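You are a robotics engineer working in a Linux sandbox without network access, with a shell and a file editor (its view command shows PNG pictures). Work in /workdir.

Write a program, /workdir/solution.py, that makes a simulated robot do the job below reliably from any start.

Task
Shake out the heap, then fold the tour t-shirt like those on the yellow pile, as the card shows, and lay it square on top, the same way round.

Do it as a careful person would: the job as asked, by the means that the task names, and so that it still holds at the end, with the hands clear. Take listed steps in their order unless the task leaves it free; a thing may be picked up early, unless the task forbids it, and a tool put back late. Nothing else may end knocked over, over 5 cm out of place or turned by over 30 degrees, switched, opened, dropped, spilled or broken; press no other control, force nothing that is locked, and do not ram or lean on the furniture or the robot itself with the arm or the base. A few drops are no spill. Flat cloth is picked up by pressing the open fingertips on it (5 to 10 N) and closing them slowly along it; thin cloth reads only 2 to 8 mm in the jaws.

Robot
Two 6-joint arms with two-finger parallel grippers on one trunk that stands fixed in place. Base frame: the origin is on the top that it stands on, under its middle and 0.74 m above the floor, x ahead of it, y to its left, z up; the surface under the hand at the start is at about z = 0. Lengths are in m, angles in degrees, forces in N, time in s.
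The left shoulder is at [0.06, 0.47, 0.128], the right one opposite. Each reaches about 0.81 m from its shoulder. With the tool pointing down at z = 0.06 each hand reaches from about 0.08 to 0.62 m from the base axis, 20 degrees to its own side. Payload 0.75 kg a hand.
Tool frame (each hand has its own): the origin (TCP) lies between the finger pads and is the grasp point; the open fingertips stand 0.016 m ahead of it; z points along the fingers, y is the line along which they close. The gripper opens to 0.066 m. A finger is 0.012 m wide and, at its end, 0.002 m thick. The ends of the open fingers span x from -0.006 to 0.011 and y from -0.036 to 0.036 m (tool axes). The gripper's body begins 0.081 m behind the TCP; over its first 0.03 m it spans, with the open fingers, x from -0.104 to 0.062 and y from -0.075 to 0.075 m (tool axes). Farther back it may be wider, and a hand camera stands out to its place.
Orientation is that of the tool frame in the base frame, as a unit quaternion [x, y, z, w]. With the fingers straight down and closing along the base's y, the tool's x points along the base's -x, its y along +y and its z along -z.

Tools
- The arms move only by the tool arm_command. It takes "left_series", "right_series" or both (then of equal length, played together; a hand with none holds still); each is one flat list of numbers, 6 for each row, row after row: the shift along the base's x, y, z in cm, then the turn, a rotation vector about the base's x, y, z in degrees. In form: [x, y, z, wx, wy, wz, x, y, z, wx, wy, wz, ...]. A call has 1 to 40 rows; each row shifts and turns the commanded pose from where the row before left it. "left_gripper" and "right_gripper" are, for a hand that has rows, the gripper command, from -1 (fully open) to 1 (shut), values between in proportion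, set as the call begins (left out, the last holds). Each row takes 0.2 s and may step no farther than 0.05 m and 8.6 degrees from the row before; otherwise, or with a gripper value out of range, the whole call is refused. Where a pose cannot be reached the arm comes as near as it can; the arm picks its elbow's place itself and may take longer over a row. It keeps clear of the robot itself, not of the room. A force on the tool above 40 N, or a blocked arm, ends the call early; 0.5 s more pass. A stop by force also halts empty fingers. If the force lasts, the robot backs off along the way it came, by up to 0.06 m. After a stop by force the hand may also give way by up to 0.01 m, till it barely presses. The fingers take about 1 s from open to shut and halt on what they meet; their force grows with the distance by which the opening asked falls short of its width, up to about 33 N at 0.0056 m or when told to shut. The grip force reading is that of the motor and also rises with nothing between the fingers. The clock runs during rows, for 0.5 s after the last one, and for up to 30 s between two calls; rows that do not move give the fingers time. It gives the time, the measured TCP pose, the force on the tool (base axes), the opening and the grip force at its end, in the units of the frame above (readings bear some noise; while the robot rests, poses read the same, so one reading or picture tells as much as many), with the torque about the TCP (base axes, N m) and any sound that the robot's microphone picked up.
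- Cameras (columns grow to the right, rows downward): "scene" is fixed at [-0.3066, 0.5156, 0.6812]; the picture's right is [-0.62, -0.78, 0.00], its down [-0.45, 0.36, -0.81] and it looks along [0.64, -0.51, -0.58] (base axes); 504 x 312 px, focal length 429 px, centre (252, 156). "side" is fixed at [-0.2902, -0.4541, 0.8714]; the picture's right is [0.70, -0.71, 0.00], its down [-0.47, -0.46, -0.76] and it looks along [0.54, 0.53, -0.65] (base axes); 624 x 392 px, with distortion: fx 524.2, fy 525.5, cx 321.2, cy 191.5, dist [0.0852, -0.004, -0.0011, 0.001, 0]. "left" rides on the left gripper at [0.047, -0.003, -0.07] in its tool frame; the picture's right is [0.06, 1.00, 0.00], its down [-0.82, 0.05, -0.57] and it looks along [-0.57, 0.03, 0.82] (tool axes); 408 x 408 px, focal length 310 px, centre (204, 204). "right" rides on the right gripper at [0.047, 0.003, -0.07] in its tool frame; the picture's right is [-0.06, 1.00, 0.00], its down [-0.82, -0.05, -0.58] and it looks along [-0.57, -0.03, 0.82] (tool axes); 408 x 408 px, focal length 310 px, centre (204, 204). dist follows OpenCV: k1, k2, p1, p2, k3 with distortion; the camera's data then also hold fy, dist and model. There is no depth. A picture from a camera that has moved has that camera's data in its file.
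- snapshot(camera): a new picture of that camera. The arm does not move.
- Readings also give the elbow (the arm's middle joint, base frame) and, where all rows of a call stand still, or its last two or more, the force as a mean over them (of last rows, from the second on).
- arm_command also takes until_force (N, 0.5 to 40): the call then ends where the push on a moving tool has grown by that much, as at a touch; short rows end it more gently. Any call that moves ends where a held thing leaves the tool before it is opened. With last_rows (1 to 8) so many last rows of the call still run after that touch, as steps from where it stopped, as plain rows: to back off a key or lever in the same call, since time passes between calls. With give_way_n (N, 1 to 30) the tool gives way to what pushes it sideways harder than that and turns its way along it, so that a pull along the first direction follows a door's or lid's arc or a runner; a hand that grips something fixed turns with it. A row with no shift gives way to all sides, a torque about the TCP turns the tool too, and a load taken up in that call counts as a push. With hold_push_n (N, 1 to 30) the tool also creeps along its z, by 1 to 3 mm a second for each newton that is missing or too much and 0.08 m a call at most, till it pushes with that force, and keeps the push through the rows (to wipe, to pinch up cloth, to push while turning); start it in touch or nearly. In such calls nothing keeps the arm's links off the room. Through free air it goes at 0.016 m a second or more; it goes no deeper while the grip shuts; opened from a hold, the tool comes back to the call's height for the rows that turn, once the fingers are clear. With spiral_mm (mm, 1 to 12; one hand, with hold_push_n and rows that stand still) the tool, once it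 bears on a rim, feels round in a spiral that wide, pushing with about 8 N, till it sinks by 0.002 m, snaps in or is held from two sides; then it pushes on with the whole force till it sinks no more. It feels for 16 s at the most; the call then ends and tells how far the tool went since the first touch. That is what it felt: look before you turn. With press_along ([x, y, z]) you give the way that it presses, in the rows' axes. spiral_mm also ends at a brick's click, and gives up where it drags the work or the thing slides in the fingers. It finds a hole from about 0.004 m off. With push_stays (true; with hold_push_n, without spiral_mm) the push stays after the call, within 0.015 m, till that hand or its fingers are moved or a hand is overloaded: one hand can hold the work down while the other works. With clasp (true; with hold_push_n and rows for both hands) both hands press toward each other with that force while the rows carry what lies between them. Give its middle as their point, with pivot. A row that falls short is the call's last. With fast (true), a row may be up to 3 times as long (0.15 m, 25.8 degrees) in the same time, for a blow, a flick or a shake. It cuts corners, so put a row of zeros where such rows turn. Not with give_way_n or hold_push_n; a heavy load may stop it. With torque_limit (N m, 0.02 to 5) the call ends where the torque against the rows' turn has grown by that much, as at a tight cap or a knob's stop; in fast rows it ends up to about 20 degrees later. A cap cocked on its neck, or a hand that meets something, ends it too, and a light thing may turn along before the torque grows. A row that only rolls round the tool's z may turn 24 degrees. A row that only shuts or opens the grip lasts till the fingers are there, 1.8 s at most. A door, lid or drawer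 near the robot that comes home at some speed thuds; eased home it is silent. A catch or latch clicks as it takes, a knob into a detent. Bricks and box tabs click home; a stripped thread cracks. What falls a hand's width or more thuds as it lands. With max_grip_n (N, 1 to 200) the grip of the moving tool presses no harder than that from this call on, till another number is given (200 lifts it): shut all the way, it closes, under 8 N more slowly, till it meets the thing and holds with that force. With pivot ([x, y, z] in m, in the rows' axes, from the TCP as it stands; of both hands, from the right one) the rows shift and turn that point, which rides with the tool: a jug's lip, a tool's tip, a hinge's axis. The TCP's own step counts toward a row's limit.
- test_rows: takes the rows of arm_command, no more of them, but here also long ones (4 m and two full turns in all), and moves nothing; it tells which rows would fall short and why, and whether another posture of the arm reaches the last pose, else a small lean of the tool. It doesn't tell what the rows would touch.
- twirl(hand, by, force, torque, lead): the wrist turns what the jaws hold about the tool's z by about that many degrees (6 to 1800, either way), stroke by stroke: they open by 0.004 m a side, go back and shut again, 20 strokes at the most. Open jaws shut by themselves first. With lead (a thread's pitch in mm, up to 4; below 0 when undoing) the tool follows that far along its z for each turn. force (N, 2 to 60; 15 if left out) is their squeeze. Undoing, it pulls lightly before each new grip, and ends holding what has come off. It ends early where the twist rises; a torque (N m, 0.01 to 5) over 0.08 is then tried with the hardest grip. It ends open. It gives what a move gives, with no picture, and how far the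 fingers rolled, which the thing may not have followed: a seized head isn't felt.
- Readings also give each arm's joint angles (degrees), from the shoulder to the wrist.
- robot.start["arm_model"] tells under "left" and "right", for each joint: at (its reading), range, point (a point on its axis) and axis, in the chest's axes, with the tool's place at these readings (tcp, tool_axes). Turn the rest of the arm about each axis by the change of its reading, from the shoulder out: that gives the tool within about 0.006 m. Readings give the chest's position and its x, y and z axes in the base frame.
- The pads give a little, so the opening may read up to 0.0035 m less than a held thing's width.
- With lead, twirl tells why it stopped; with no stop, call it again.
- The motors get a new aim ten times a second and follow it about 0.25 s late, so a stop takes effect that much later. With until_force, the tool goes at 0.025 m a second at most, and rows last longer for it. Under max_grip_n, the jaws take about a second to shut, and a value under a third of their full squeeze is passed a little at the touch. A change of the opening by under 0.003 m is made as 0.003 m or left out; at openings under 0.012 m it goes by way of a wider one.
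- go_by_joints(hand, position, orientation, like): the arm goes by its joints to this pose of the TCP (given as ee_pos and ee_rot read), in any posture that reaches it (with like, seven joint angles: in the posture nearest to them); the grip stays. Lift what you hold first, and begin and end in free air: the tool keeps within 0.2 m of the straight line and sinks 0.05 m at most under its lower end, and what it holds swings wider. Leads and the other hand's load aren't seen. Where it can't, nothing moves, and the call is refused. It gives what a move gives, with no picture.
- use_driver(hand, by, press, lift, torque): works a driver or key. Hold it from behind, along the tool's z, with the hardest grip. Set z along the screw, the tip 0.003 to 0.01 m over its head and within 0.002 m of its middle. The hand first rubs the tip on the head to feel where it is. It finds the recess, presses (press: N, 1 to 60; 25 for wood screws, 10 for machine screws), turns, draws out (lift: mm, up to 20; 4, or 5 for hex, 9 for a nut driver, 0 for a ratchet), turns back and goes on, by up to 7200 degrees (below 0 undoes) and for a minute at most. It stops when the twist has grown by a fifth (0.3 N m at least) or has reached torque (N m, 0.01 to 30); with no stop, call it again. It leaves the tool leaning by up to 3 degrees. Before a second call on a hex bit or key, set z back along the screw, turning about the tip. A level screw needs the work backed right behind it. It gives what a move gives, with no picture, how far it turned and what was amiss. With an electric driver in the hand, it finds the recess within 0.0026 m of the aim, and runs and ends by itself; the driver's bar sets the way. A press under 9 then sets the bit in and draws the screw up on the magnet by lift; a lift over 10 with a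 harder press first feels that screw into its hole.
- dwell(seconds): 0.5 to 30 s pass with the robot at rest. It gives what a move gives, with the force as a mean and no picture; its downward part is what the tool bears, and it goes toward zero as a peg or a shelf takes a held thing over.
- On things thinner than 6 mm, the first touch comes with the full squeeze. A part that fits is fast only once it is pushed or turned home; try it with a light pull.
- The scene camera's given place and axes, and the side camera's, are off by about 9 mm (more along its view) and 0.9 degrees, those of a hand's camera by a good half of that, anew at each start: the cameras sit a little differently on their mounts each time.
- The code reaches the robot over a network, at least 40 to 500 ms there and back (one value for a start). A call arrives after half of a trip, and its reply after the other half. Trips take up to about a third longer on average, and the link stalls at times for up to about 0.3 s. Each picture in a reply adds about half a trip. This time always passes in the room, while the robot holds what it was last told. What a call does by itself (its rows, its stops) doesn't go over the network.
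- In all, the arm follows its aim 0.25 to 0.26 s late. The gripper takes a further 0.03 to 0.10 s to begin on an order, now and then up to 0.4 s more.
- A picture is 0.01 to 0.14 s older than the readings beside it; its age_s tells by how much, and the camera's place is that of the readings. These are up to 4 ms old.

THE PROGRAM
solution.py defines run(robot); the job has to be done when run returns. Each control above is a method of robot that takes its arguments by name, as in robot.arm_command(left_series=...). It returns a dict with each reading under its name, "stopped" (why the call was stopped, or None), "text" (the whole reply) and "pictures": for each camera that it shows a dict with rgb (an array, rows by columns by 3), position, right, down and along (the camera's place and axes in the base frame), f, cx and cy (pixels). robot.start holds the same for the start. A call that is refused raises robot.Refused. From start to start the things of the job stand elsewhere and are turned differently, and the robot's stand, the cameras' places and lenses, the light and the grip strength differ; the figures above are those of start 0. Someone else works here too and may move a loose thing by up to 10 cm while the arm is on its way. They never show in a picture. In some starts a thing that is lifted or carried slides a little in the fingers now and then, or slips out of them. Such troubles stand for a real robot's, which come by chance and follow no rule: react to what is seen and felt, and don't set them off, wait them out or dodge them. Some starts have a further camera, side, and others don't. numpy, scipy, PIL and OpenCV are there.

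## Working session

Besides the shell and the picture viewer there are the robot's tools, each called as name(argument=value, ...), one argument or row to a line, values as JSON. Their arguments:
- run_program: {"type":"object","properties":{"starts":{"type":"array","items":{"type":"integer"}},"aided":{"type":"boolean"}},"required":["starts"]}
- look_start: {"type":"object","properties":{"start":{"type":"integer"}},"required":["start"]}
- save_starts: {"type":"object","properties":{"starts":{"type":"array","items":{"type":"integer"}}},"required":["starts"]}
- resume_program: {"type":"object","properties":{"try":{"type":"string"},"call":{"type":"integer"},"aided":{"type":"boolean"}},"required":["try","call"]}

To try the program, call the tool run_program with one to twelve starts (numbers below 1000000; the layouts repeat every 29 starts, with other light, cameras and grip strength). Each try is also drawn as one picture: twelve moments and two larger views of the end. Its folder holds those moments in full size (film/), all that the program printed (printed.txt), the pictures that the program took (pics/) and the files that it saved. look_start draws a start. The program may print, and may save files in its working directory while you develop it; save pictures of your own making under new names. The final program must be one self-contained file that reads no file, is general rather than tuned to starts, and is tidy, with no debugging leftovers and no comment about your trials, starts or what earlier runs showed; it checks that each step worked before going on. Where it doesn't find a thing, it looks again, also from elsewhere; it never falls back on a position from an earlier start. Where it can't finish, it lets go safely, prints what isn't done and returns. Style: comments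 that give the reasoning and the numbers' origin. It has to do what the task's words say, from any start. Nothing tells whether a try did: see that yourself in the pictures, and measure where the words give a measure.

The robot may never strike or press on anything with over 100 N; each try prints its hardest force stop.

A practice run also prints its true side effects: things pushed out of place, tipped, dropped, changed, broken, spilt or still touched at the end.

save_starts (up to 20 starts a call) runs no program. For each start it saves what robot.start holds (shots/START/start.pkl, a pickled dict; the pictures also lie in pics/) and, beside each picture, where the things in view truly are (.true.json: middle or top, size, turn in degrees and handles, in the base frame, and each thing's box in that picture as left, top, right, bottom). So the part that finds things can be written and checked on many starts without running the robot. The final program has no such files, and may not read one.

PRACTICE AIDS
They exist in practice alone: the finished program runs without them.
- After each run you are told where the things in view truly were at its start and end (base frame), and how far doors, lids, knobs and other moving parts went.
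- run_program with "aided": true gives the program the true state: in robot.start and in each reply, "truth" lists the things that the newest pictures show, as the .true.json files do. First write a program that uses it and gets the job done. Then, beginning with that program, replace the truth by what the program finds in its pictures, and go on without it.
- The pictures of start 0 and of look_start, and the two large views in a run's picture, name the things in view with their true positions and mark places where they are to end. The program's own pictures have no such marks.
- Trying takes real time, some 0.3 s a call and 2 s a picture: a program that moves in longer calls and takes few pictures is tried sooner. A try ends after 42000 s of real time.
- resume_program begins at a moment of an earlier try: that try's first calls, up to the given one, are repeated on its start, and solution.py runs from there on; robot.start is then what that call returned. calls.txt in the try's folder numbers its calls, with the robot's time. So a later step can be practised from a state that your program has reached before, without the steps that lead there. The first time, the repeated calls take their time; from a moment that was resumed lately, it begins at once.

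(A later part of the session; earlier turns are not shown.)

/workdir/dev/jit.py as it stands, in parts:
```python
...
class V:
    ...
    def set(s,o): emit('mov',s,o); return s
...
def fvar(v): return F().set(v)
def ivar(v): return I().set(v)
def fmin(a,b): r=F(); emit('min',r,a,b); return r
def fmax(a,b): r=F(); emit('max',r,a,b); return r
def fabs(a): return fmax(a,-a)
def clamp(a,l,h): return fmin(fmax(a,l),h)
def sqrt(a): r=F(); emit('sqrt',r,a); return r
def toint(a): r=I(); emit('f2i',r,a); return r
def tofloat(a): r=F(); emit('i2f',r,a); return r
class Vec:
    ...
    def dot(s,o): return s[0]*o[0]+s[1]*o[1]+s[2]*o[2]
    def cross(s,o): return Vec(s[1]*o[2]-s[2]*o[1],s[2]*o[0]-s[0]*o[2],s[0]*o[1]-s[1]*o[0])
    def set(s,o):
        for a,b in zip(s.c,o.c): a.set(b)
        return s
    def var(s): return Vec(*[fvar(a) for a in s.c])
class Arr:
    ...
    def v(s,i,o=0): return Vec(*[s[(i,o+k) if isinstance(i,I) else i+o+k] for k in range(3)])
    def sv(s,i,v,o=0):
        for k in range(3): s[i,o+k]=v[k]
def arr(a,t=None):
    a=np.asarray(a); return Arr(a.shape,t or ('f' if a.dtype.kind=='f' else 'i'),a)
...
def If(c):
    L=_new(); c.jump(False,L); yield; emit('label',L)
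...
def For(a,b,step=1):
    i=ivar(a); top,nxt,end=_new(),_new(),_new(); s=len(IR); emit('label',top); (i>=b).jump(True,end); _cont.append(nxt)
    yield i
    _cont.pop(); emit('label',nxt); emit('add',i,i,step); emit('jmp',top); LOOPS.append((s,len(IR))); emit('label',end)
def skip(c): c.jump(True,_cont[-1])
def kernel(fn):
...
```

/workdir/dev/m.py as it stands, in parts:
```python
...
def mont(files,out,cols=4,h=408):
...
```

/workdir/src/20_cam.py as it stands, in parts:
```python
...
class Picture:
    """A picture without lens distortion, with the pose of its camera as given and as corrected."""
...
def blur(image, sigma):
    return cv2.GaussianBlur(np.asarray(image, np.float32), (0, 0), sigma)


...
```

View /workdir/runs/005_start3/film.png

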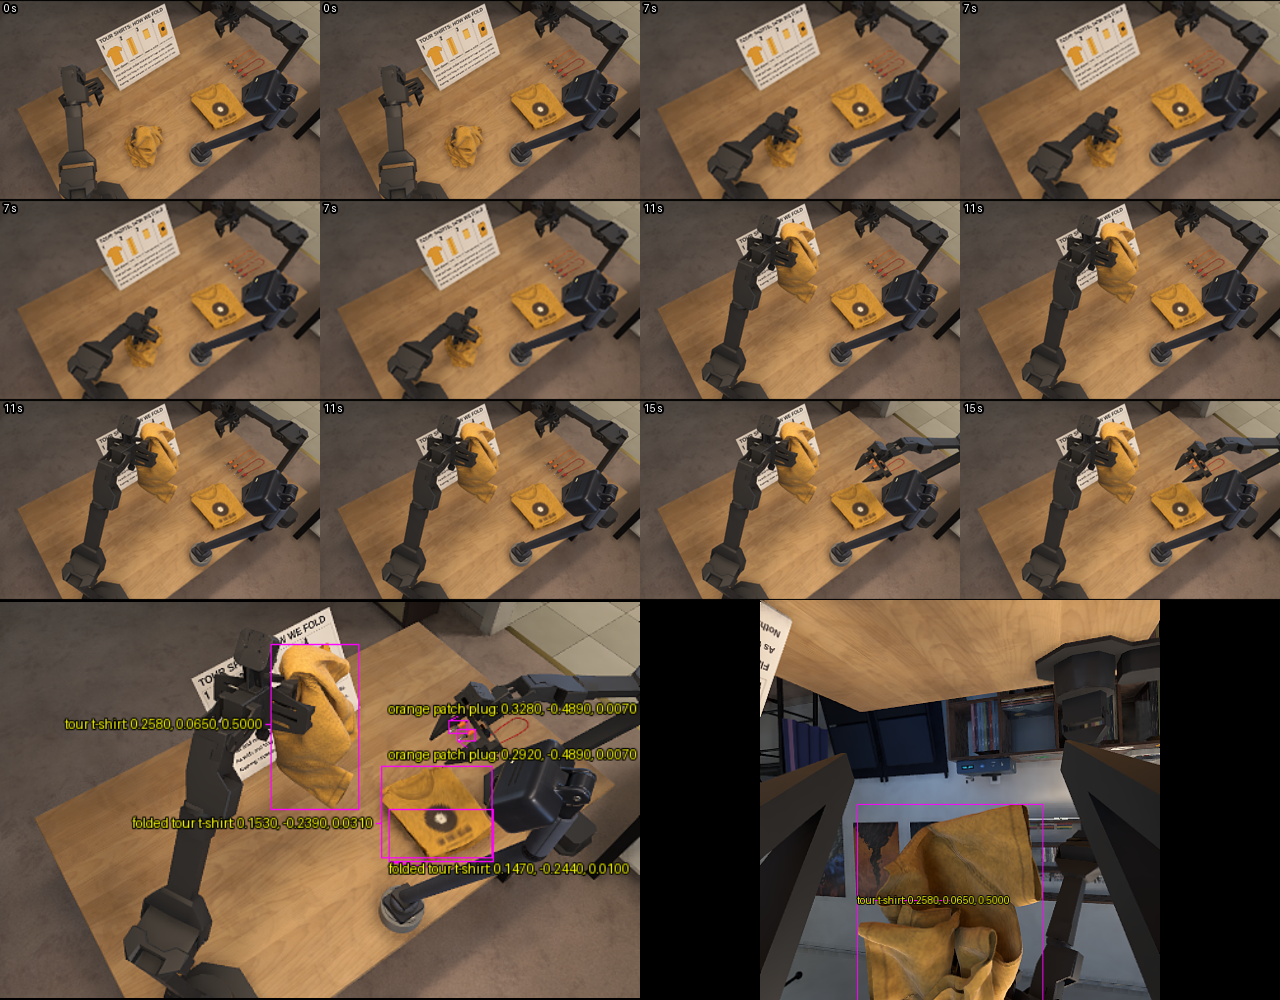

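```bash
cd /workdir; cat runs/005_start3/calls.txt runs/005_start3/solution.py; cat dev/cal_run.py; cat dev/lib.py dev/m.py dev/mont.py
```

```text
1 2.5 s arm_command
2 2.7 s snapshot
3 4.5 s arm_command
4 6.8 s arm_command
5 10.3 s arm_command
6 10.6 s snapshot
7 10.9 s snapshot
8 11.2 s snapshot
9 11.5 s test_rows
10 14.8 s arm_command
11 14.9 s snapshot
import numpy as np, time
from scipy.spatial.transform import Rotation as Rot
def run(robot):
    st={'r':robot.start}
    cmd={h:[np.array(robot.start[h+'_ee_pos']),Rot.from_quat(robot.start[h+'_ee_rot'])] for h in ('left','right')}
    def rep(r,tag):
        st['r']=r
        print(tag,'wall',round(time.time()%10000,1),'t',r['time_s'],r['stopped'],list(r['pictures']),'L',r['left_ee_pos'],r['left_force'],r['left_width'],r['left_gripper_force'],'R',r['right_ee_pos'])
    def move(h,p,R=None,g=None,step=0.04,**kw):
        p=np.array(p); R=cmd[h][1] if R is None else R
        d=p-cmd[h][0]; w=(R*cmd[h][1].inv()).as_rotvec(degrees=True)
        n=int(max(1,np.ceil(np.linalg.norm(d)/step),np.ceil(np.linalg.norm(w)/8)))
        a={h+'_series':(list(d*100/n)+list(w/n))*n}
        if g is not None: a[h+'_gripper']=g
        r=robot.arm_command(**a,**kw); cmd[h]=[p,R]; rep(r,f'move {h} {p}')
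        return r
    def snap(c):
        r=robot.snapshot(camera=c); print('snap',c,round(time.time()%10000,1),list(r),[t for t in r['truth'] if t['name']=='tour t-shirt'])
    D=Rot.from_quat([0,1,0,0])
    rep(robot.start,'start')
    c=[t for t in robot.start['truth'] if t['name']=='tour t-shirt'][0]['centre']
    R=Rot.from_euler('z',-65,degrees=True)*D
    r=move('left',[c[0],c[1],0.25],R)
    snap('left')
    move('left',[c[0],c[1],0.06])
    move('left',[c[0],c[1],0.06],g=1)
    R2=Rot.from_euler('z',-60,degrees=True)*Rot.from_euler('y',-70,degrees=True)*D
    move('left',[0.25,0.1,0.6],R2)
    snap('scene');snap('side');snap('left')
    R3=Rot.from_euler('z',75,degrees=True)*Rot.from_euler('y',-55,degrees=True)*D
    print(robot.test_rows(right_series=[-20,20,10,0,0,0])['text'])
    move('right',[0.16,-0.2,0.3],R3)
    snap('right')
def run(robot):
    H=('left','right'); log=[]; st={'r':robot.start}
    cmd={h:[np.array(robot.start[h+'_ee_pos']),Rot.from_quat(robot.start[h+'_ee_rot']).as_matrix()] for h in H}
    print('wall start',time.time()%100000)
    def go(goal,fast=True,joint=True,g=None,still=0,**kw):
        paths={}
        for n in range(1,40):
            ok=True
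            for h,(p,R) in goal.items():
                p=np.array(p,float)
                if joint:
                    a,b=ik(h,*cmd[h]),ik(h,p,R); P=[fk(h,a+(b-a)*i/n) for i in range(n+1)]
                else: P=[(cmd[h][0]+(p-cmd[h][0])*i/n,R) for i in range(n+1)]
                rows=np.array([np.r_[(B[0]-A[0])*100,Rot.from_matrix(B[1]@A[1].T).as_rotvec(degrees=True)] for A,B in zip(P,P[1:])])
                k=2.4 if fast else 0.95
                ok&=np.linalg.norm(rows[:,:3],axis=1).max()<5*k and np.linalg.norm(rows[:,3:],axis=1).max()<8.6*k
                paths[h+'_series']=rows.ravel().tolist()+[0]*6*still
                if g is not None: paths[h+'_gripper']=g
            if ok: break
        t0=st['r']['time_s']
        r=robot.arm_command(fast=fast,**paths,**kw); st['r']=r
        for h,(p,R) in goal.items():
            cmd[h]=[np.array(p,float),R]
            print(h,n,'dt %.1f'%(r['time_s']-t0),np.round(p,3),'err',np.round((r[h+'_ee_pos']-cmd[h][0])*1000,1),np.round((Rot.from_quat(r[h+'_ee_rot'])*Rot.from_matrix(R).inv()).as_rotvec(degrees=True),1),r[h+'_force'],r[h+'_width'],r['stopped'])
        log.append(('move',{h:list(cmd[h]) for h in H},r))
        return r
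    def snap(*cs):
        for c in cs: log.append(('pic',c,robot.snapshot(camera=c)['pictures'][c],st['r']))
    def P(h,p,pitch,roll=0): return (np.array(p),radial(h,p,pitch,roll))
    L=[((.3,.3,.25),110,0),((.3,.2,.25),110,0),((.33,.1,.22),100,0),((.33,.1,.22),90,-80),((.3,.2,.42),60,-160),((.25,.05,.4),55,-165),((.42,.2,.4),60,-165),((.35,.3,.3),80,80)]
    Rr=[((.3,-.35,.25),110,0),((.18,-.28,.25),115,0),((.3,-.2,.22),100,0),((.3,-.2,.22),90,80),((.2,-.25,.42),60,160),((.2,-.22,.4),55,165),((.33,-.15,.4),60,165),((.25,-.1,.3),80,-80)]
    for a,b in zip(L,Rr):
        go({'left':P('left',*a),'right':P('right',*b)}); snap('left','right')
    go({'left':P('left',(.38,.25,.08),90),'right':P('right',(.37,-.08,.08),90)}); snap('left','right','scene','side')
    for z in (.03,.02,.015,.01,.005,0,-.005):
        go({'left':P('left',(.38,.25,z),90),'right':P('right',(.37,-.08,z),90)},fast=False,joint=False,still=2)
    snap('left','right','scene','side')
    go({'left':P('left',(.38,.25,z),90),'right':P('right',(.37,-.08,z),90)},fast=False,joint=False,still=2,g=1)
    snap('left','right')
    go({'left':P('left',(.38,.25,.05),90),'right':P('right',(.37,-.08,.05),90)},fast=False,joint=False,g=0)
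    snap('left','right')
    r=go({'left':P('left',(.38,.25,-.01),90),'right':P('right',(.37,-.08,-.01),90)},fast=False,joint=False,until_force=5)
    r=robot.arm_command(left_series=[0]*30,right_series=[0]*30,hold_push_n=6);print(r['text'])
    r=robot.arm_command(left_series=[0,0,3,0,0,0],right_series=[0,0,3,0,0,0]);print(r['time_s'],r['left_ee_pos'],r['right_ee_pos'])
    pickle.dump(log,open('log.pkl','wb'))
    import os
    print('wall end',time.time()%100000,os.getcwd(),os.path.exists('/workdir/dev'))
import os
os.environ.setdefault('OPENBLAS_NUM_THREADS','1')
import glob,pickle,json,sys,time
for _f in sorted(glob.glob('/workdir/src/[1-8]*.py')): exec(compile(open(_f).read(),_f,'exec'))
np.set_printoptions(precision=3,suppress=True,linewidth=220)
sys.path.insert(0,'/workdir/dev')
from m import mont
import sys,cv2,numpy as np,glob,os
def mont(files,out,cols=4,h=408):
    ims=[]
    for f in files:
        im=cv2.imread(f) if isinstance(f,str) else f
        im=cv2.resize(im,(int(im.shape[1]*h/im.shape[0]),h),interpolation=cv2.INTER_CUBIC if h>im.shape[0] else cv2.INTER_AREA)
        if isinstance(f,str): cv2.putText(im,os.path.basename(f)[:-4],(3,14),0,0.5,(0,255,0),1)
        ims.append(im)
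    rows=[np.hstack(ims[i:i+cols]) for i in range(0,len(ims),cols)]
    W=max(r.shape[1] for r in rows)
    cv2.imwrite(out,np.vstack([np.pad(r,((0,0),(0,W-r.shape[1]),(0,0))) for r in rows]))
if __name__=='__main__':
    mont(sys.argv[4:],sys.argv[1],int(sys.argv[2]),int(sys.argv[3]))
import pickle, numpy as np, cv2, json
ims=[]
for s in range(29):
    d=pickle.load(open(f'shots/{s}/start.pkl','rb'))
    t=json.load(open(f'shots/{s}/pics/000_scene.true.json'))['things']
    print('---',s,list(d['pictures']), d['left_ee_pos'], d['right_ee_pos'], d['chest position'], d['arm_model']['left']['point'][1], d['arm_model']['right']['point'][1])
    for c in ('scene','side'):
        if c in d['pictures']:
            p=d['pictures'][c]; print('  ',c,p['position'],p['along'],p['f'],p['rgb'].shape,p.get('dist'))
    for x in t:
        print('    ',x['name'],x['centre'],x.get('size'),x.get('yaw'),x.get('foot_top_z'),x.get('top_z'),x.get('lies_open'))
    im=d['pictures']['scene']['rgb'][:,:,::-1].copy()
    im=cv2.resize(im,(504,312))
    cv2.putText(im,str(s),(5,25),0,0.9,(0,0,255),2)
    ims.append(im)
ims+= [np.zeros_like(ims[0])]*3
for k in range(2):
    rows=[np.hstack(ims[k*16+i*4:k*16+i*4+4]) for i in range(4)]
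    cv2.imwrite(f'view/scenes{k}.jpg',np.vstack(rows))
```

```bash
cd /workdir; cat > dev/cloth.py <<'EOF'
"""Stand-in two-layer shirt (PBD, small steps)."""
import numpy as np, cv2
from scipy.spatial import Delaunay
from jit import *
# half pattern: u across, v from hem
PAT=dict(W=.15,L=.455,pit=.305,low=(.20,.268),tip=(.235,.345),sh=(.155,.432),neck=.058,front=.05,back=.015,print_v=.305)
def inpoly(P,pts):
    c=P.astype(np.float32)*1000
    return np.array([cv2.pointPolygonTest(c,(float(x*1000),float(y*1000)),True) for x,y in pts])/1000
def make_mesh(p=PAT,s=.018):
    def seg(*k,ends=True):
        o=[]
        for a,b in zip(k,k[1:]):
            a,b=np.array(a),np.array(b); n=max(1,round(np.linalg.norm(b-a)/s)); o+=[a+(b-a)*i/n for i in range(n)]
        o.append(np.array(k[-1])); return np.array(o if ends else o[1:-1])
    m=lambda a:a[::-1]*[-1,1]
    side=seg((p['W'],0),(p['W'],p['pit']),p['low']); cuff=seg(p['low'],p['tip'],ends=False); top=seg(p['tip'],p['sh'],(p['neck'],p['L'])); hem=seg((-p['W'],0),(p['W'],0),ends=False)
    uv=[];face=[];idx={};T=[];TF=[]
    for f,dep in ((1,p['front']),(-1,p['back'])):
        n=round((2*p['neck']+dep)/s); t=np.pi*np.arange(1,n)/n
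        neck=np.c_[p['neck']*np.cos(t),p['L']-dep*np.sin(t)] if f>0 else np.c_[np.linspace(1,-1,n+1)[1:-1]*p['neck'],p['L']-dep*np.sin(t)]
        parts=[(side,0),(cuff,f),(top,0),(neck,f),(m(top),0),(m(cuff),f),(m(side),0),(hem,f)]
        B=np.vstack([a for a,_ in parts]); fb=np.concatenate([[k]*len(a) for a,k in parts])
        g=np.array([((i+.5*(j%2))*s,j*s*.866) for j in range(1,40) for i in range(-20,20)]); g=g[inpoly(B,g)>.55*s]
        P=np.vstack([B,g]); ff=np.r_[fb,[f]*len(g)]
        for it in range(8):
            tri=Delaunay(P).simplices; tri=tri[inpoly(B,P[tri].mean(1))>1e-4]
            if it<7:
                S=np.zeros_like(P);C=np.zeros(len(P))
                for k in range(3): np.add.at(S,tri[:,k],P[tri].mean(1)); np.add.at(C,tri[:,k],1)
                P[len(B):]=(S/C[:,None])[len(B):]
        a,b=P[tri[:,1]]-P[tri[:,0]],P[tri[:,2]]-P[tri[:,0]]; fl=(a[:,0]*b[:,1]-a[:,1]*b[:,0])*f<0; tri[fl]=tri[fl][:,::-1]
        ids=[]
        for q,k in zip(P,ff):
            key=(round(q[0],5),round(q[1],5),k)
            if key not in idx: idx[key]=len(uv); uv.append(q); face.append(k)
            ids.append(idx[key])
        T.append(np.array(ids)[tri]); TF+=[f]*len(tri)
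    return np.array(uv),np.array(face),np.vstack(T),np.array(TF)
class Cloth:
    DT=1/1500; SUB=6
    def __init__(s,pat=PAT,c=.02,mu=.6,mut=.6,drag=1.0,h=.0025,res=.018):
        s.pat=pat; uv,face,T,TF=make_mesh(pat,res); s.uv,s.face,s.T,s.TF=uv,face,T,TF; N=s.N=len(uv); s.h=h
        E={}
        for t,f in zip(T,TF):
            for k in range(3): E.setdefault((min(t[k],t[k-1]),max(t[k],t[k-1])),[]).append((t[k-2],f))
        Q=np.zeros((N,N)); cr=lambda a,b:abs(a[0]*b[1]-a[1]*b[0]); cot=lambda a,b:a@b/cr(a,b)
        for (a,b),o in E.items():
            if len(o)==2 and o[0][1]==o[1][1]:
                cc,d=o[0][0],o[1][0]; e0,e1,e2,e3,e4=uv[b]-uv[a],uv[cc]-uv[a],uv[d]-uv[a],uv[cc]-uv[b],uv[d]-uv[b]
                c1,c2,c3,c4=cot(e0,e1),cot(e0,e2),cot(-e0,e3),cot(-e0,e4); K=np.array([c3+c4,c1+c2,-c1-c3,-c2-c4]); ix=[a,b,cc,d]
                Q[np.ix_(ix,ix)]+=np.outer(K,K)/((cr(e0,e1)+cr(e0,e2))/2)
        s.area=sum(cr(uv[t[1]]-uv[t[0]],uv[t[2]]-uv[t[0]])/2 for t in T); Q/=s.area/N
        qi,qj=np.nonzero(abs(Q)>1e-6); QP=arr(np.searchsorted(qi,np.arange(N+1))); QJ=arr(qj*3); QV=arr(Q[qi,qj])
        ed=np.array(list(E)); col=np.zeros(len(ed),int); used=[set() for _ in range(N)]
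        for k,(a,b) in enumerate(ed):
            col[k]=min(set(range(30))-used[a]-used[b]); used[a].add(col[k]); used[b].add(col[k])
        ed=s.ed=ed[np.argsort(col,kind='stable')]; NE=len(ed); EA,EB=arr(ed[:,0]*3),arr(ed[:,1]*3); s.el=np.linalg.norm(uv[ed[:,0]]-uv[ed[:,1]],axis=1); EL=arr(s.el)
        X,P,V,A,NR=[Arr((N,3)) for _ in range(5)]; s.X,s.V=X,V; UV=arr(np.c_[uv,face*1.]); TT=arr(T*3); NT=len(T)
        MC=30000; CI=Arr((MC,4),'i'); CF=Arr((MC,8)); NC=s.NC=Arr(4,'i'); H=Arr(1<<15,'i'); NX=Arr(N*3,'i'); ST=Arr(N*3,'i')
        PI=s.PI=Arr((200,4),'i'); PF=s.PF=Arr((200,12)); OB=s.OB=Arr((24,8)); BOX=s.BOX=Arr(8); PR=s.PR=arr(np.array([9.81*c**3,mu,mut,drag,.03,0.]))
        OI=Arr(N*6,'i'); OF=Arr((N*6,8)); dt=s.DT; TB=dt*s.SUB; cell=.02
        cl=lambda x:toint((x+2.)*(1/cell))
        def broad():
            with For(0,1<<15) as i: H[i]=-1
            with For(0,N*3,3) as i:
                x=X.v(i); k=(cl(x[0])&31)*1024+(cl(x[1])&31)*32+(cl(x[2])&31); NX[i]=H[k]; H[k]=i; NR.sv(i,Vec(0,0,0))
            n=ivar(0)
            with For(0,NT*3,3) as t:
                ia,ib,ic=TT[t],TT[t,1],TT[t,2]; a,b,c_=X.v(ia),X.v(ib),X.v(ic); e1,e2=b-a,c_-a; nn=e1.cross(e2); i2=1/(nn.dot(nn)+1e-16); nu=nn*sqrt(i2)
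                for j in(ia,ib,ic): NR.sv(j,NR.v(j)+nu)
                g1=e2.cross(nn)*i2; g2=nn.cross(e1)*i2; vt=(V.v(ia)+V.v(ib)+V.v(ic))*(1/3); mg=h+.002+fmin(sqrt(vt.dot(vt))*TB,.005)
                lo=[cl(fmin(fmin(a[k],b[k]),c_[k])-mg) for k in range(3)]; hi=[cl(fmax(fmax(a[k],b[k]),c_[k])+mg)+1 for k in range(3)]
                skip((hi[0]-lo[0]>6)|(hi[1]-lo[1]>6)|(hi[2]-lo[2]>6))
                with For(lo[0],hi[0]) as x:
                  with For(lo[1],hi[1]) as y:
                    kxy=(x&31)*1024+(y&31)*32
                    with For(lo[2],hi[2]) as z:
                      nx=ivar(H[kxy+(z&31)])
                      with For(0,999) as it:
                        with If(nx<0): it.set(999)
                        skip(nx<0); p=ivar(nx); nx.set(NX[p]); r=X.v(p)-a; u=r.dot(g1); v=r.dot(g2); w=1-u-v; d=r.dot(nu)
                        skip(fmin(fmin(fmin(u,v),w)+.12,mg-fabs(d))<0); skip((p==ia)|(p==ib)|(p==ic)|(n>=MC))
                        u=fmax(u,0);v=fmax(v,0);w=fmax(w,0); k=1/(u+v+w); u=u*k;v=v*k;w=w*k
                        q=r-e1*u-e2*v; ql=sqrt(q.dot(q))+1e-9; skip(ql>mg)
                        q=q*(1/ql); o=n*4; CI[o]=p;CI[o,1]=ia;CI[o,2]=ib;CI[o,3]=ic; o=n*8; CF.sv(o,q); CF.sv(o,Vec(w,u,v),3); CF[o,6]=1/(1+u*u+v*v+w*w)
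                        CF[o,7]=fmin(ql+.0004,h); n.set(n+1)
            NC[0]=n; m=ivar(0)
            with For(0,N*3,3) as i:
                x=X.v(i); v=V.v(i); nr=NR.v(i); nr=nr*(1/sqrt(nr.dot(nr)+1e-6)); vn=v.dot(nr); A.sv(i,nr*(vn*(fabs(vn)+.1)*PR[3]*-1.)+Vec(0,0,-9.81)-v*.3)
                def add(nv,dist,mu_):
                    with If((dist<.012)&(m<N*6)):
                        OI[m]=i; o=m*8; OF.sv(o,nv); OF[o,3]=x.dot(nv)-fmax(dist,-.001); OF[o,4]=mu_; m.set(m+1)
                add(Vec(0,0,1),x[2]-h/2,PR[2])
                with For(0,NC[2]*8,8) as o:
                    r=x-OB.v(o); ax=OB.v(o,3); r=r-ax*clamp(r.dot(ax)*OB[o,7],0,1); d=sqrt(r.dot(r))+1e-9; add(r*(1/d),d-OB[o,6],.3)
                rx_,ry_=x[0]-BOX[0],x[1]-BOX[1]; lu,lv=rx_*BOX[2]+ry_*BOX[3],ry_*BOX[2]-rx_*BOX[3]
                du,dv,dz=lu-clamp(lu,-BOX[4],BOX[4]),lv-clamp(lv,-BOX[5],BOX[5]),fmax(x[2]-BOX[6],1e-5); d=sqrt(du*du+dv*dv+dz*dz)
                add(Vec(du*BOX[2]-dv*BOX[3],du*BOX[3]+dv*BOX[2],dz)*(1/d),d-.012-h/2,PR[1])
            NC[3]=m
        AB=Arr((N,3))
        def bend():
            with For(0,N) as i:
                f=Vec(0,0,0).var()
                with For(QP[i],QP[i,1]) as k: f.set(f+X.v(QJ[k])*QV[k])
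                j=i*3; AB.sv(j,A.v(j)-f*PR[0])
        def sub():
            with For(0,N*3) as i:
                x=X[i]; P[i]=x; X[i]=x+(V[i]+AB[i]*dt)*dt
            with For(0,NE) as e:
                a,b=EA[e],EB[e]; xa,xb=X.v(a),X.v(b); d=xb-xa; k=1-EL[e]/sqrt(d.dot(d)+1e-12); d=d*(fmax(k,k*.03)*.5); X.sv(a,xa+d); X.sv(b,xb-d)
            with For(0,NC[1]) as e:
                o=e*4; ix=[PI[o,k] for k in range(3)]; o=e*12; w=PF.v(o); tg=PF.v(o,3)+PF.v(o,6); PF.sv(o,tg,3)
                d=(tg-X.v(ix[0])*w[0]-X.v(ix[1])*w[1]-X.v(ix[2])*w[2]); d=d*(fmin(1,.003/sqrt(d.dot(d)+1e-12))/w.dot(w))
                for k in range(3): X.sv(ix[k],X.v(ix[k])+d*w[k])
            with For(0,NC[0]) as e:
                o=e*4; ix=[CI[o,k] for k in range(4)]; o=e*8; nv=CF.v(o); w=CF.v(o,3); xs=[X.v(j) for j in ix]
                r=xs[0]-xs[1]*w[0]-xs[2]*w[1]-xs[3]*w[2]; pen=CF[o,7]-r.dot(nv); skip(pen<0)
                dv=r-(P.v(ix[0])-P.v(ix[1])*w[0]-P.v(ix[2])*w[1]-P.v(ix[3])*w[2]); dn=dv.dot(nv); dv=dv-nv*dn
                pen=fmin(pen,fmax(-dn,0)+3e-5); d=(nv*pen-dv*fmin(1,PR[1]*pen/sqrt(dv.dot(dv)+1e-18)))*CF[o,6]
                X.sv(ix[0],xs[0]+d)
                for k in range(3): X.sv(ix[k+1],xs[k+1]-d*w[k])
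            with For(0,NC[3]) as e:
                i=OI[e]; o=e*8; x=X.v(i); nv=OF.v(o); pen=OF[o,3]-x.dot(nv); skip(pen<0)
                dv=x-P.v(i); dn=dv.dot(nv); dv=dv-nv*dn; pen=fmin(pen,fmax(-dn,0)+1e-4); X.sv(i,x+nv*pen-dv*fmin(1,OF[o,4]*pen/sqrt(dv.dot(dv)+1e-18)))
            with For(0,N*3) as i: V[i]=clamp((X[i]-P[i])*(1/dt),-3,3)
        def damp():
            with For(0,NE) as e:
                a,b=EA[e],EB[e]; va,vb=V.v(a),V.v(b); d=(vb-va)*PR[4]; V.sv(a,va+d); V.sv(b,vb-d)
        kb,k1,k2,k3=kernel(broad),kernel(bend),kernel(sub),kernel(damp)
        def block():
            kb()
            for _ in range(s.SUB//2): k1();k2();k2()
            k3()
        s.block=block; BOX.np[:]=[9,9,1,0,.1,.1,.03,0]
        near=lambda q:int(np.argmin(np.linalg.norm(uv-q,axis=1)+abs(face)))
        s.corners=[near((-pat['W'],0)),near((pat['W'],0)),near(pat['tip']),near((-pat['tip'][0],pat['tip'][1]))]; s.neckv=[near((k*pat['neck'],pat['L'])) for k in(-1,1)]
        s.flat()
    @property
    def x(s): return s.X.np
    def flat(s,hem=(.28,-.03),phi=90,up=1):
        a=np.array([np.cos(np.radians(phi)),np.sin(np.radians(phi))]); r=np.array([a[1],-a[0]])*up
        s.x[:,:2]=hem+s.uv[:,:1]*r+s.uv[:,1:]*a; s.x[:,2]=s.h*(1.1+.55*s.face*up); s.V.np[:]=0
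    def pins(s,tri,w,now,to,n):
        k=len(tri); s.NC.np[1]=k
        if k: s.PI.np[:k,:3]=s.T[tri]*3; s.PF.np[:k,:3]=w; s.PF.np[:k,3:6]=now; s.PF.np[:k,6:9]=(to-now)/(n*s.SUB)
    def run(s,n):
        for _ in range(n): s.block()
    def cast(s,a,b):
        """triangles that the segment a-b crosses: index, weights, share of the way"""
        t=s.x[s.T].astype(float); d=b-a; e1,e2=t[:,1]-t[:,0],t[:,2]-t[:,0]; p=np.cross(d,e2); det=(e1*p).sum(1)+1e-18; r=a-t[:,0]
        u=(r*p).sum(1)/det; q=np.cross(r,e1); v=q@d/det; k=(e2*q).sum(1)/det; ok=np.nonzero((u>=0)&(v>=0)&(u+v<=1)&(k>=0)&(k<=1))[0]
        return ok,np.c_[1-u-v,u,v][ok],k[ok]
    def crossings(s):
        from scipy.spatial import cKDTree
        x=s.x.astype(float); L=cKDTree(x[s.ed].mean(1)).sparse_distance_matrix(cKDTree(x[s.T].mean(1)),.02,output_type='ndarray'); e,T=s.ed[L['i']],s.T[L['j']]
        ok=~(e[:,:,None]==T[:,None]).any((1,2)); e,t=x[e[ok]],x[T[ok]]; d=e[:,1]-e[:,0]; e1,e2=t[:,1]-t[:,0],t[:,2]-t[:,0]; p=np.cross(d,e2); det=(e1*p).sum(1)+1e-18; r=e[:,0]-t[:,0]
        u=(r*p).sum(1)/det; q=np.cross(r,e1); v=(q*d).sum(1)/det; k=(e2*q).sum(1)/det
        return int(((u>0)&(v>0)&(u+v<1)&(k>0)&(k<1)).sum())
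def make_raster(W,H,MV=12000,MT=16000):
    VX=Arr((MV,3)); TR=Arr((MT,3),'i'); NN=Arr(4,'i'); Z=Arr(W*H); ID=Arr(W*H,'i'); BU=Arr(W*H); BV=Arr(W*H); SZ=Arr(2)
    @kernel
    def k():
        with For(0,NN[0]) as t:
            o=t*3; a,b,c=VX.v(TR[o]),VX.v(TR[o,1]),VX.v(TR[o,2]); skip(fmin(fmin(a[2],b[2]),c[2])<=0)
            e1,e2=b-a,c-a; det=e1[0]*e2[1]-e1[1]*e2[0]; skip(fabs(det)<1e-6); det=1/det
            lo=[toint(clamp(fmin(fmin(a[j],b[j]),c[j])+.999,0,SZ[j])) for j in(0,1)]; hi=[toint(clamp(fmax(fmax(a[j],b[j]),c[j])+1,0,SZ[j])) for j in(0,1)]
            with For(lo[1],hi[1]) as y:
                ry=tofloat(y)-a[1]; row=y*NN[1]
                with For(lo[0],hi[0]) as x:
                    rx=tofloat(x)-a[0]; u=(rx*e2[1]-ry*e2[0])*det; v=(ry*e1[0]-rx*e1[1])*det; skip(fmin(fmin(u,v),1-u-v)<-1e-5)
                    z=a[2]+e1[2]*u+e2[2]*v; p=row+x; skip(z<Z[p]); Z[p]=z; ID[p]=t; BU[p]=u*b[2]/z; BV[p]=v*c[2]/z
    def raster(px,iz,T,w,h):
        VX.np[:len(px),:2]=px; VX.np[:len(px),2]=iz; TR.np[:len(T)]=T*3; NN.np[:2]=len(T),w; SZ.np[:]=w,h; Z.np[:w*h]=0; ID.np[:w*h]=-1; k()
        return [a.np[:w*h].reshape(h,w).copy() for a in(ID,BU,BV,Z)]
    return raster
raster=make_raster(1300,900)
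def normals(x,T):
    n=np.cross(x[T[:,1]]-x[T[:,0]],x[T[:,2]]-x[T[:,0]]); return n/(np.linalg.norm(n,axis=1,keepdims=True)+1e-12)
def quick(c,R=np.array([[0,-1,0],[-1,0,0],[0,0,-1.]]),centre=(.3,.15,0),sc=450,size=300):
    p=(c.x-centre)@R.T; ID,u,v,z=raster(p[:,:2]*sc+size/2,100-p[:,2],c.T,size,size); n=normals(c.x,c.T)@R.T
    sh=.35+.65*abs(n@np.array([.35,.35,.87])); col=np.where((c.TF>0)[:,None],[40,190,250],[90,220,170])*sh[:,None]; col[n[:,2]>0]=col[n[:,2]>0]*[3,.5,.5]
    im=np.where((ID>=0)[...,None],col[ID].clip(0,255),60).astype(np.uint8)
    for k,i in enumerate(c.corners): cv2.circle(im,tuple((p[i,:2]*sc+size/2).astype(int).tolist()),3,(0,0,255) if k<2 else (255,255,255),-1)
    return im
if __name__=='__main__':
    import time; from m import mont
    c=Cloth(); print(c.N,len(c.T),c.area); ims=[]; S=np.array([[0,-1,0],[0,0,-1],[1.,0,0]])
    def show(): ims.extend([quick(c),quick(c,S,(.3,.15,.3))]); print(c.NC.np,c.crossings(),abs(c.V.np).max(),c.x[:,2].max(),time.time()-t0)
    t0=time.time(); c.run(125); show()
    def carry(p,way):
        tri,w,_=c.cast(np.r_[p,1],np.r_[p,-1]); now=(c.x[c.T[tri]]*w[...,None]).sum(1)
        for d,T in way:
            n=int(T*250); c.pins(tri,w,now,now+d,n); c.run(n); now=now+d
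        c.NC.np[1]=0
    carry((.3,.2),[((0,0,.45),1.2),((0,0,0),1)]); show(); c.run(400); show()
    carry(c.x[c.corners[0],:2]*.93+c.x[:,:2].mean(0)*.07,[((0,0,.6),1.5)]+[((0,.1,0),.2),((0,-.1,0),.2)]*3+[((0,0,0),1)]); show(); c.run(400); show()
    c.flat(); carry((.42,0.),[((-.04,0,.03),.5),((-.04,0,-.025),.5)]); c.run(200); show()
    mont(ims,'/workdir/view/a.jpg',4,300)
EOF
cd dev && python3 cloth.py
```

```text
1065 2064 0.29619557454309875
[5645    0    0 1065] 0 0.00044092 0.00381812 0.12509989738464355
[2940    0    0    0] 69 0.049388282 0.457312 0.6755003929138184
[2447    0    0  488] 945 0.040002286 0.0710788 1.1366324424743652
[2481    0    0    0] 1039 0.25652945 0.63910496 2.1583075523376465
[3028    0    0  491] 2819 0.10406697 0.05050444 2.7223758697509766
[3941    0    0 1043] 39 0.008764578 0.027671315 3.122138023376465
```

View /workdir/view/a.jpg

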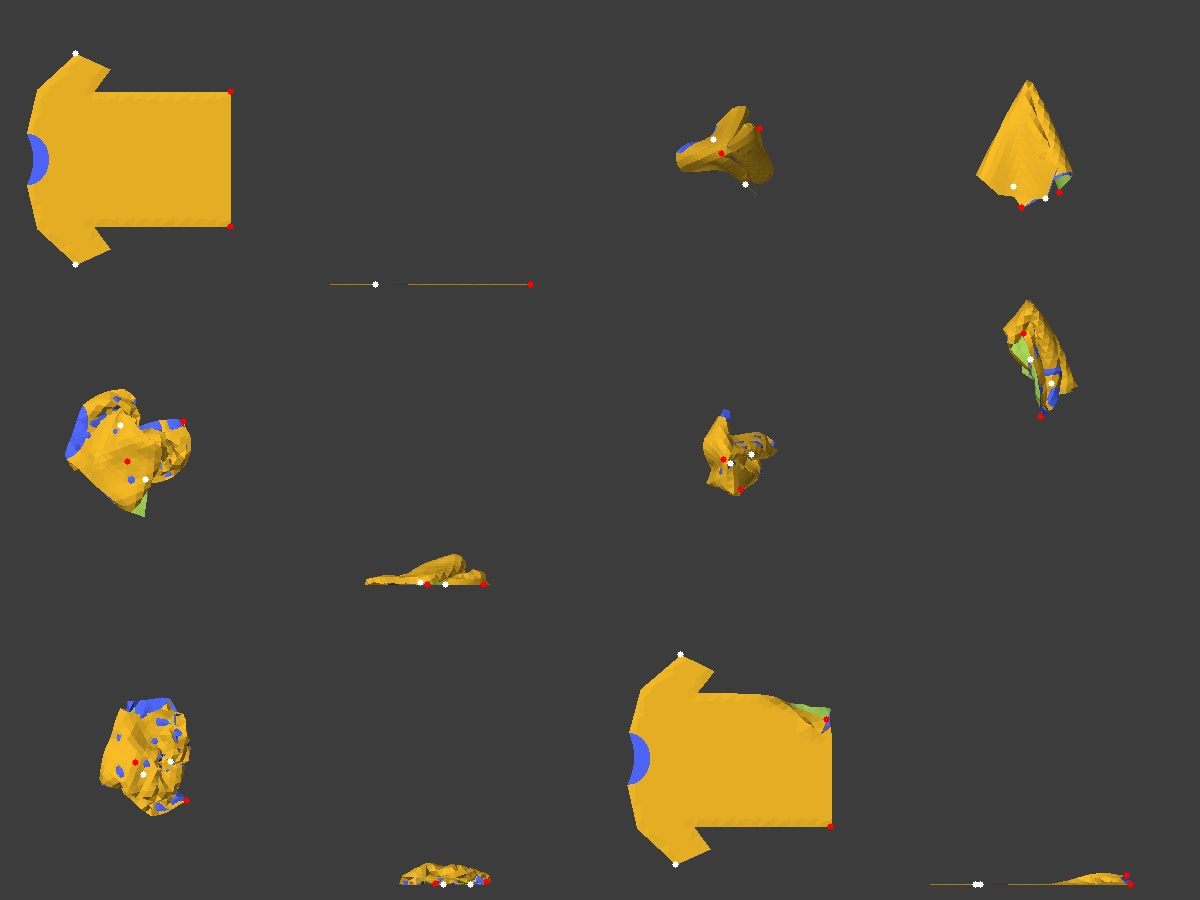

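```bash
cd /workdir/dev; python3 - <<'EOF'
s=open('cloth.py').read()
s=s.replace("""                        q=q*(1/ql); o=n*4;""","""                        q=q*(1/ql); du=UV[p]-UV[ia]; dv=UV[p,1]-UV[ia,1]; far=du*du+dv*dv; al=N0.v(p).dot(nu); side=q.dot(nu)
                        with If((al<-.5)&(fabs(side)>.7)):
                            wrong=fvar(0)
                            with If((far<.05**2)&(UV[p,2]*TS[t]<0)&(side>0)): wrong.set(1)
                            with If((far>.09**2)&(side<0)): wrong.set(1)
                            with If(wrong>0):
                                skip(ql>h*1.2); q.set(q*-1.); ql.set(0)
                        o=n*4;""")
s=s.replace("X,P,V,A,NR=[Arr((N,3)) for _ in range(5)];","X,P,V,A,NR,N0=[Arr((N,3)) for _ in range(6)]; TS=arr(np.repeat(TF*1.,3));")
s=s.replace("vn=v.dot(nr);","N0.sv(i,nr); vn=v.dot(nr);")
s=s.replace("CF[o,7]=fmin(ql+.0004,h)","CF[o,7]=h")
s=s.replace("pen=fmin(pen,fmax(-dn,0)+3e-5); d=(nv*pen-dv*fmin(1,PR[1]*pen/","pf=fmin(pen,fmax(-dn,0)+1e-5); pen=fmin(pen*.5,.0005); d=(nv*pen-dv*fmin(1,PR[1]*pf/")
s=s.replace("h=.0025","h=.003")
open('cloth.py','w').write(s)
EOF
python3 cloth.py
```

```text
1065 2064 0.29619557454309875
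[5643    0    0 1065] 0 0.00041258582 0.004584402 0.13678646087646484
[2150    0    0    0] 8 0.057499945 0.45826882 0.6281819343566895
[1848    0    0  510] 217 0.09335596 0.06467823 1.0198745727539062
[2316    0    0    0] 232 0.48274752 0.6555621 1.9652595520019531
[1957    0    0  511] 524 0.23403588 0.06687363 2.408292055130005
[4365    0    0 1065] 0 0.001311566 0.00461263 2.81683087348938
```

View /workdir/view/a.jpg

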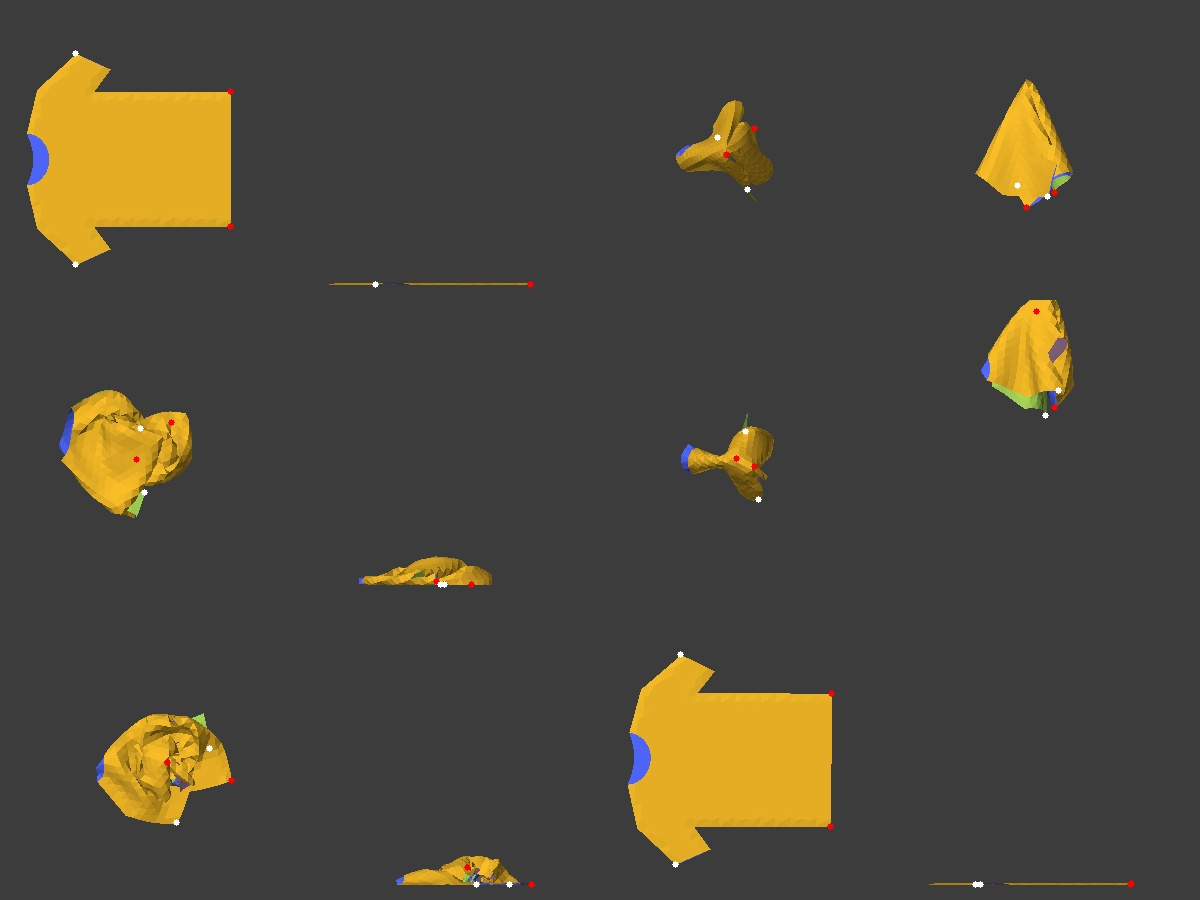

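```bash
cd /workdir; cat > dev/col.py <<'EOF'
from lib import *
import matplotlib
EOF
python3 -c "import matplotlib; print(matplotlib.__version__)"; cat > dev/col.py <<'EOF'
from lib import *
ims=[]
for s in (0,1,5,8,9,11,12,14,18,21,23,28):
    log=pickle.load(open(f'/workdir/runs/006_start{s}/log.pkl','rb')); P=[(e[1],e[2]) for e in log if e[0]=='pic']
    if s==0: print([ (e[2]['left_width'],e[2]['left_gripper_force'],e[2]['right_width']) for e in log if e[0]=='move'][-4:])
    out=[]
    for i in (10,11,18,19):
        p=Picture(*P[i]); f=blur(p.rgb,.7)+6; y=np.log(f[...,1]/f[...,2]); r=np.log(f[...,0]/f[...,1])
        h,e=np.histogram(y[(r>.08)&(y>.15)],np.arange(0,2,.02)); h=np.convolve(h,[1,2,3,2,1],'same'); w=e[h.argmax()]+.01
        c=y>w+.35; out.append('%s w %.2f r %.2f c %.2f %.2f r %.2f'%(p.name[:2],w,np.median(r[abs(y-w)<.05]),*(np.percentile(y[c],[10,50]) if c.any() else (0,0)),np.median(r[c])))
        if s in(0,9,14,21,23,28) and i in(10,11): ims+=[p.rgb[...,::-1].copy(),cv2.applyColorMap(((y-w+.3)*200).clip(0,255).astype(np.uint8),cv2.COLORMAP_TURBO)]
    print(s,' | '.join(out))
mont(ims,'/workdir/view/a.jpg',6,260)
EOF
cd dev; python3 col.py
```

```text
[(0.066, 0.1, 0.066), (0.0, 24.5, 0.0), (0.0329, 0.0, 0.0329), (0.0329, 0.0, 0.0329)]
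0 le w 0.41 r 0.31 c 0.81 0.90 r 0.38 | ri w 0.41 r 0.30 c 0.84 0.94 r 0.36 | sc w 0.41 r 0.28 c 0.77 0.81 r 0.33 | si w 0.41 r 0.29 c 0.78 0.86 r 0.35
1 le w 0.45 r 0.32 c 0.84 0.93 r 0.39 | ri w 0.47 r 0.35 c 0.92 0.98 r 0.41 | sc w 0.45 r 0.32 c 0.83 0.93 r 0.38 | si w 0.47 r 0.32 c 0.84 0.92 r 0.37
5 le w 0.37 r 0.26 c 0.78 0.88 r 0.36 | ri w 0.41 r 0.28 c 0.85 0.93 r 0.35 | sc w 0.41 r 0.27 c 0.77 0.81 r 0.32 | si w 0.39 r 0.27 c 0.77 0.86 r 0.34
8 le w 0.31 r 0.23 c 0.69 0.77 r 0.29 | ri w 0.33 r 0.31 c 0.79 0.86 r 0.38 | sc w 0.35 r 0.28 c 0.73 0.81 r 0.34 | si w 0.33 r 0.25 c 0.70 0.76 r 0.32
9 le w 0.37 r 0.30 c 0.77 0.86 r 0.38 | ri w 0.33 r 0.23 c 0.75 0.82 r 0.29 | sc w 0.37 r 0.29 c 0.74 0.82 r 0.36 | si w 0.37 r 0.30 c 0.75 0.83 r 0.37
11 le w 0.37 r 0.29 c 0.78 0.88 r 0.36 | ri w 0.39 r 0.32 c 0.81 0.88 r 0.37 | sc w 0.35 r 0.27 c 0.71 0.76 r 0.33 | si w 0.35 r 0.31 c 0.73 0.80 r 0.37
12 le w 0.41 r 0.29 c 0.80 0.89 r 0.36 | ri w 0.41 r 0.31 c 0.83 0.93 r 0.37 | sc w 0.17 r 0.22 c 0.60 0.76 r 0.37 | si w 0.41 r 0.29 c 0.79 0.89 r 0.35
14 le w 0.43 r 0.32 c 0.82 0.90 r 0.40 | ri w 0.43 r 0.30 c 0.86 0.94 r 0.35 | sc w 0.41 r 0.29 c 0.78 0.83 r 0.36 | si w 0.15 r 0.18 c 0.59 0.74 r 0.27
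18 le w 0.43 r 0.31 c 0.81 0.93 r 0.37 | ri w 0.43 r 0.34 c 0.89 0.96 r 0.42 | sc w 0.41 r 0.29 c 0.79 0.87 r 0.35 | si w 0.17 r 0.17 c 0.60 0.83 r 0.34
21 le w 0.45 r 0.31 c 0.83 0.92 r 0.38 | ri w 0.43 r 0.30 c 0.88 0.97 r 0.38 | sc w 0.39 r 0.24 c 0.75 0.81 r 0.29 | si w 0.47 r 0.32 c 0.84 0.92 r 0.38
23 le w 0.43 r 0.35 c 0.82 0.93 r 0.42 | ri w 0.41 r 0.34 c 0.86 0.94 r 0.40 | sc w 0.45 r 0.33 c 0.82 0.87 r 0.21 | si w 0.47 r 0.42 c 0.85 0.94 r 0.47
28 le w 0.39 r 0.30 c 0.78 0.88 r 0.36 | ri w 0.39 r 0.30 c 0.88 0.94 r 0.37 | sc w 0.39 r 0.28 c 0.76 0.80 r 0.34 | si w 0.43 r 0.30 c 0.80 0.86 r 0.35Traceback (most recent call last):
  File "<string>", line 1, in <module>
    import matplotlib; print(matplotlib.__version__)
    ^^^^^^^^^^^^^^^^^
ModuleNotFoundError: No module named 'matplotlib'
```

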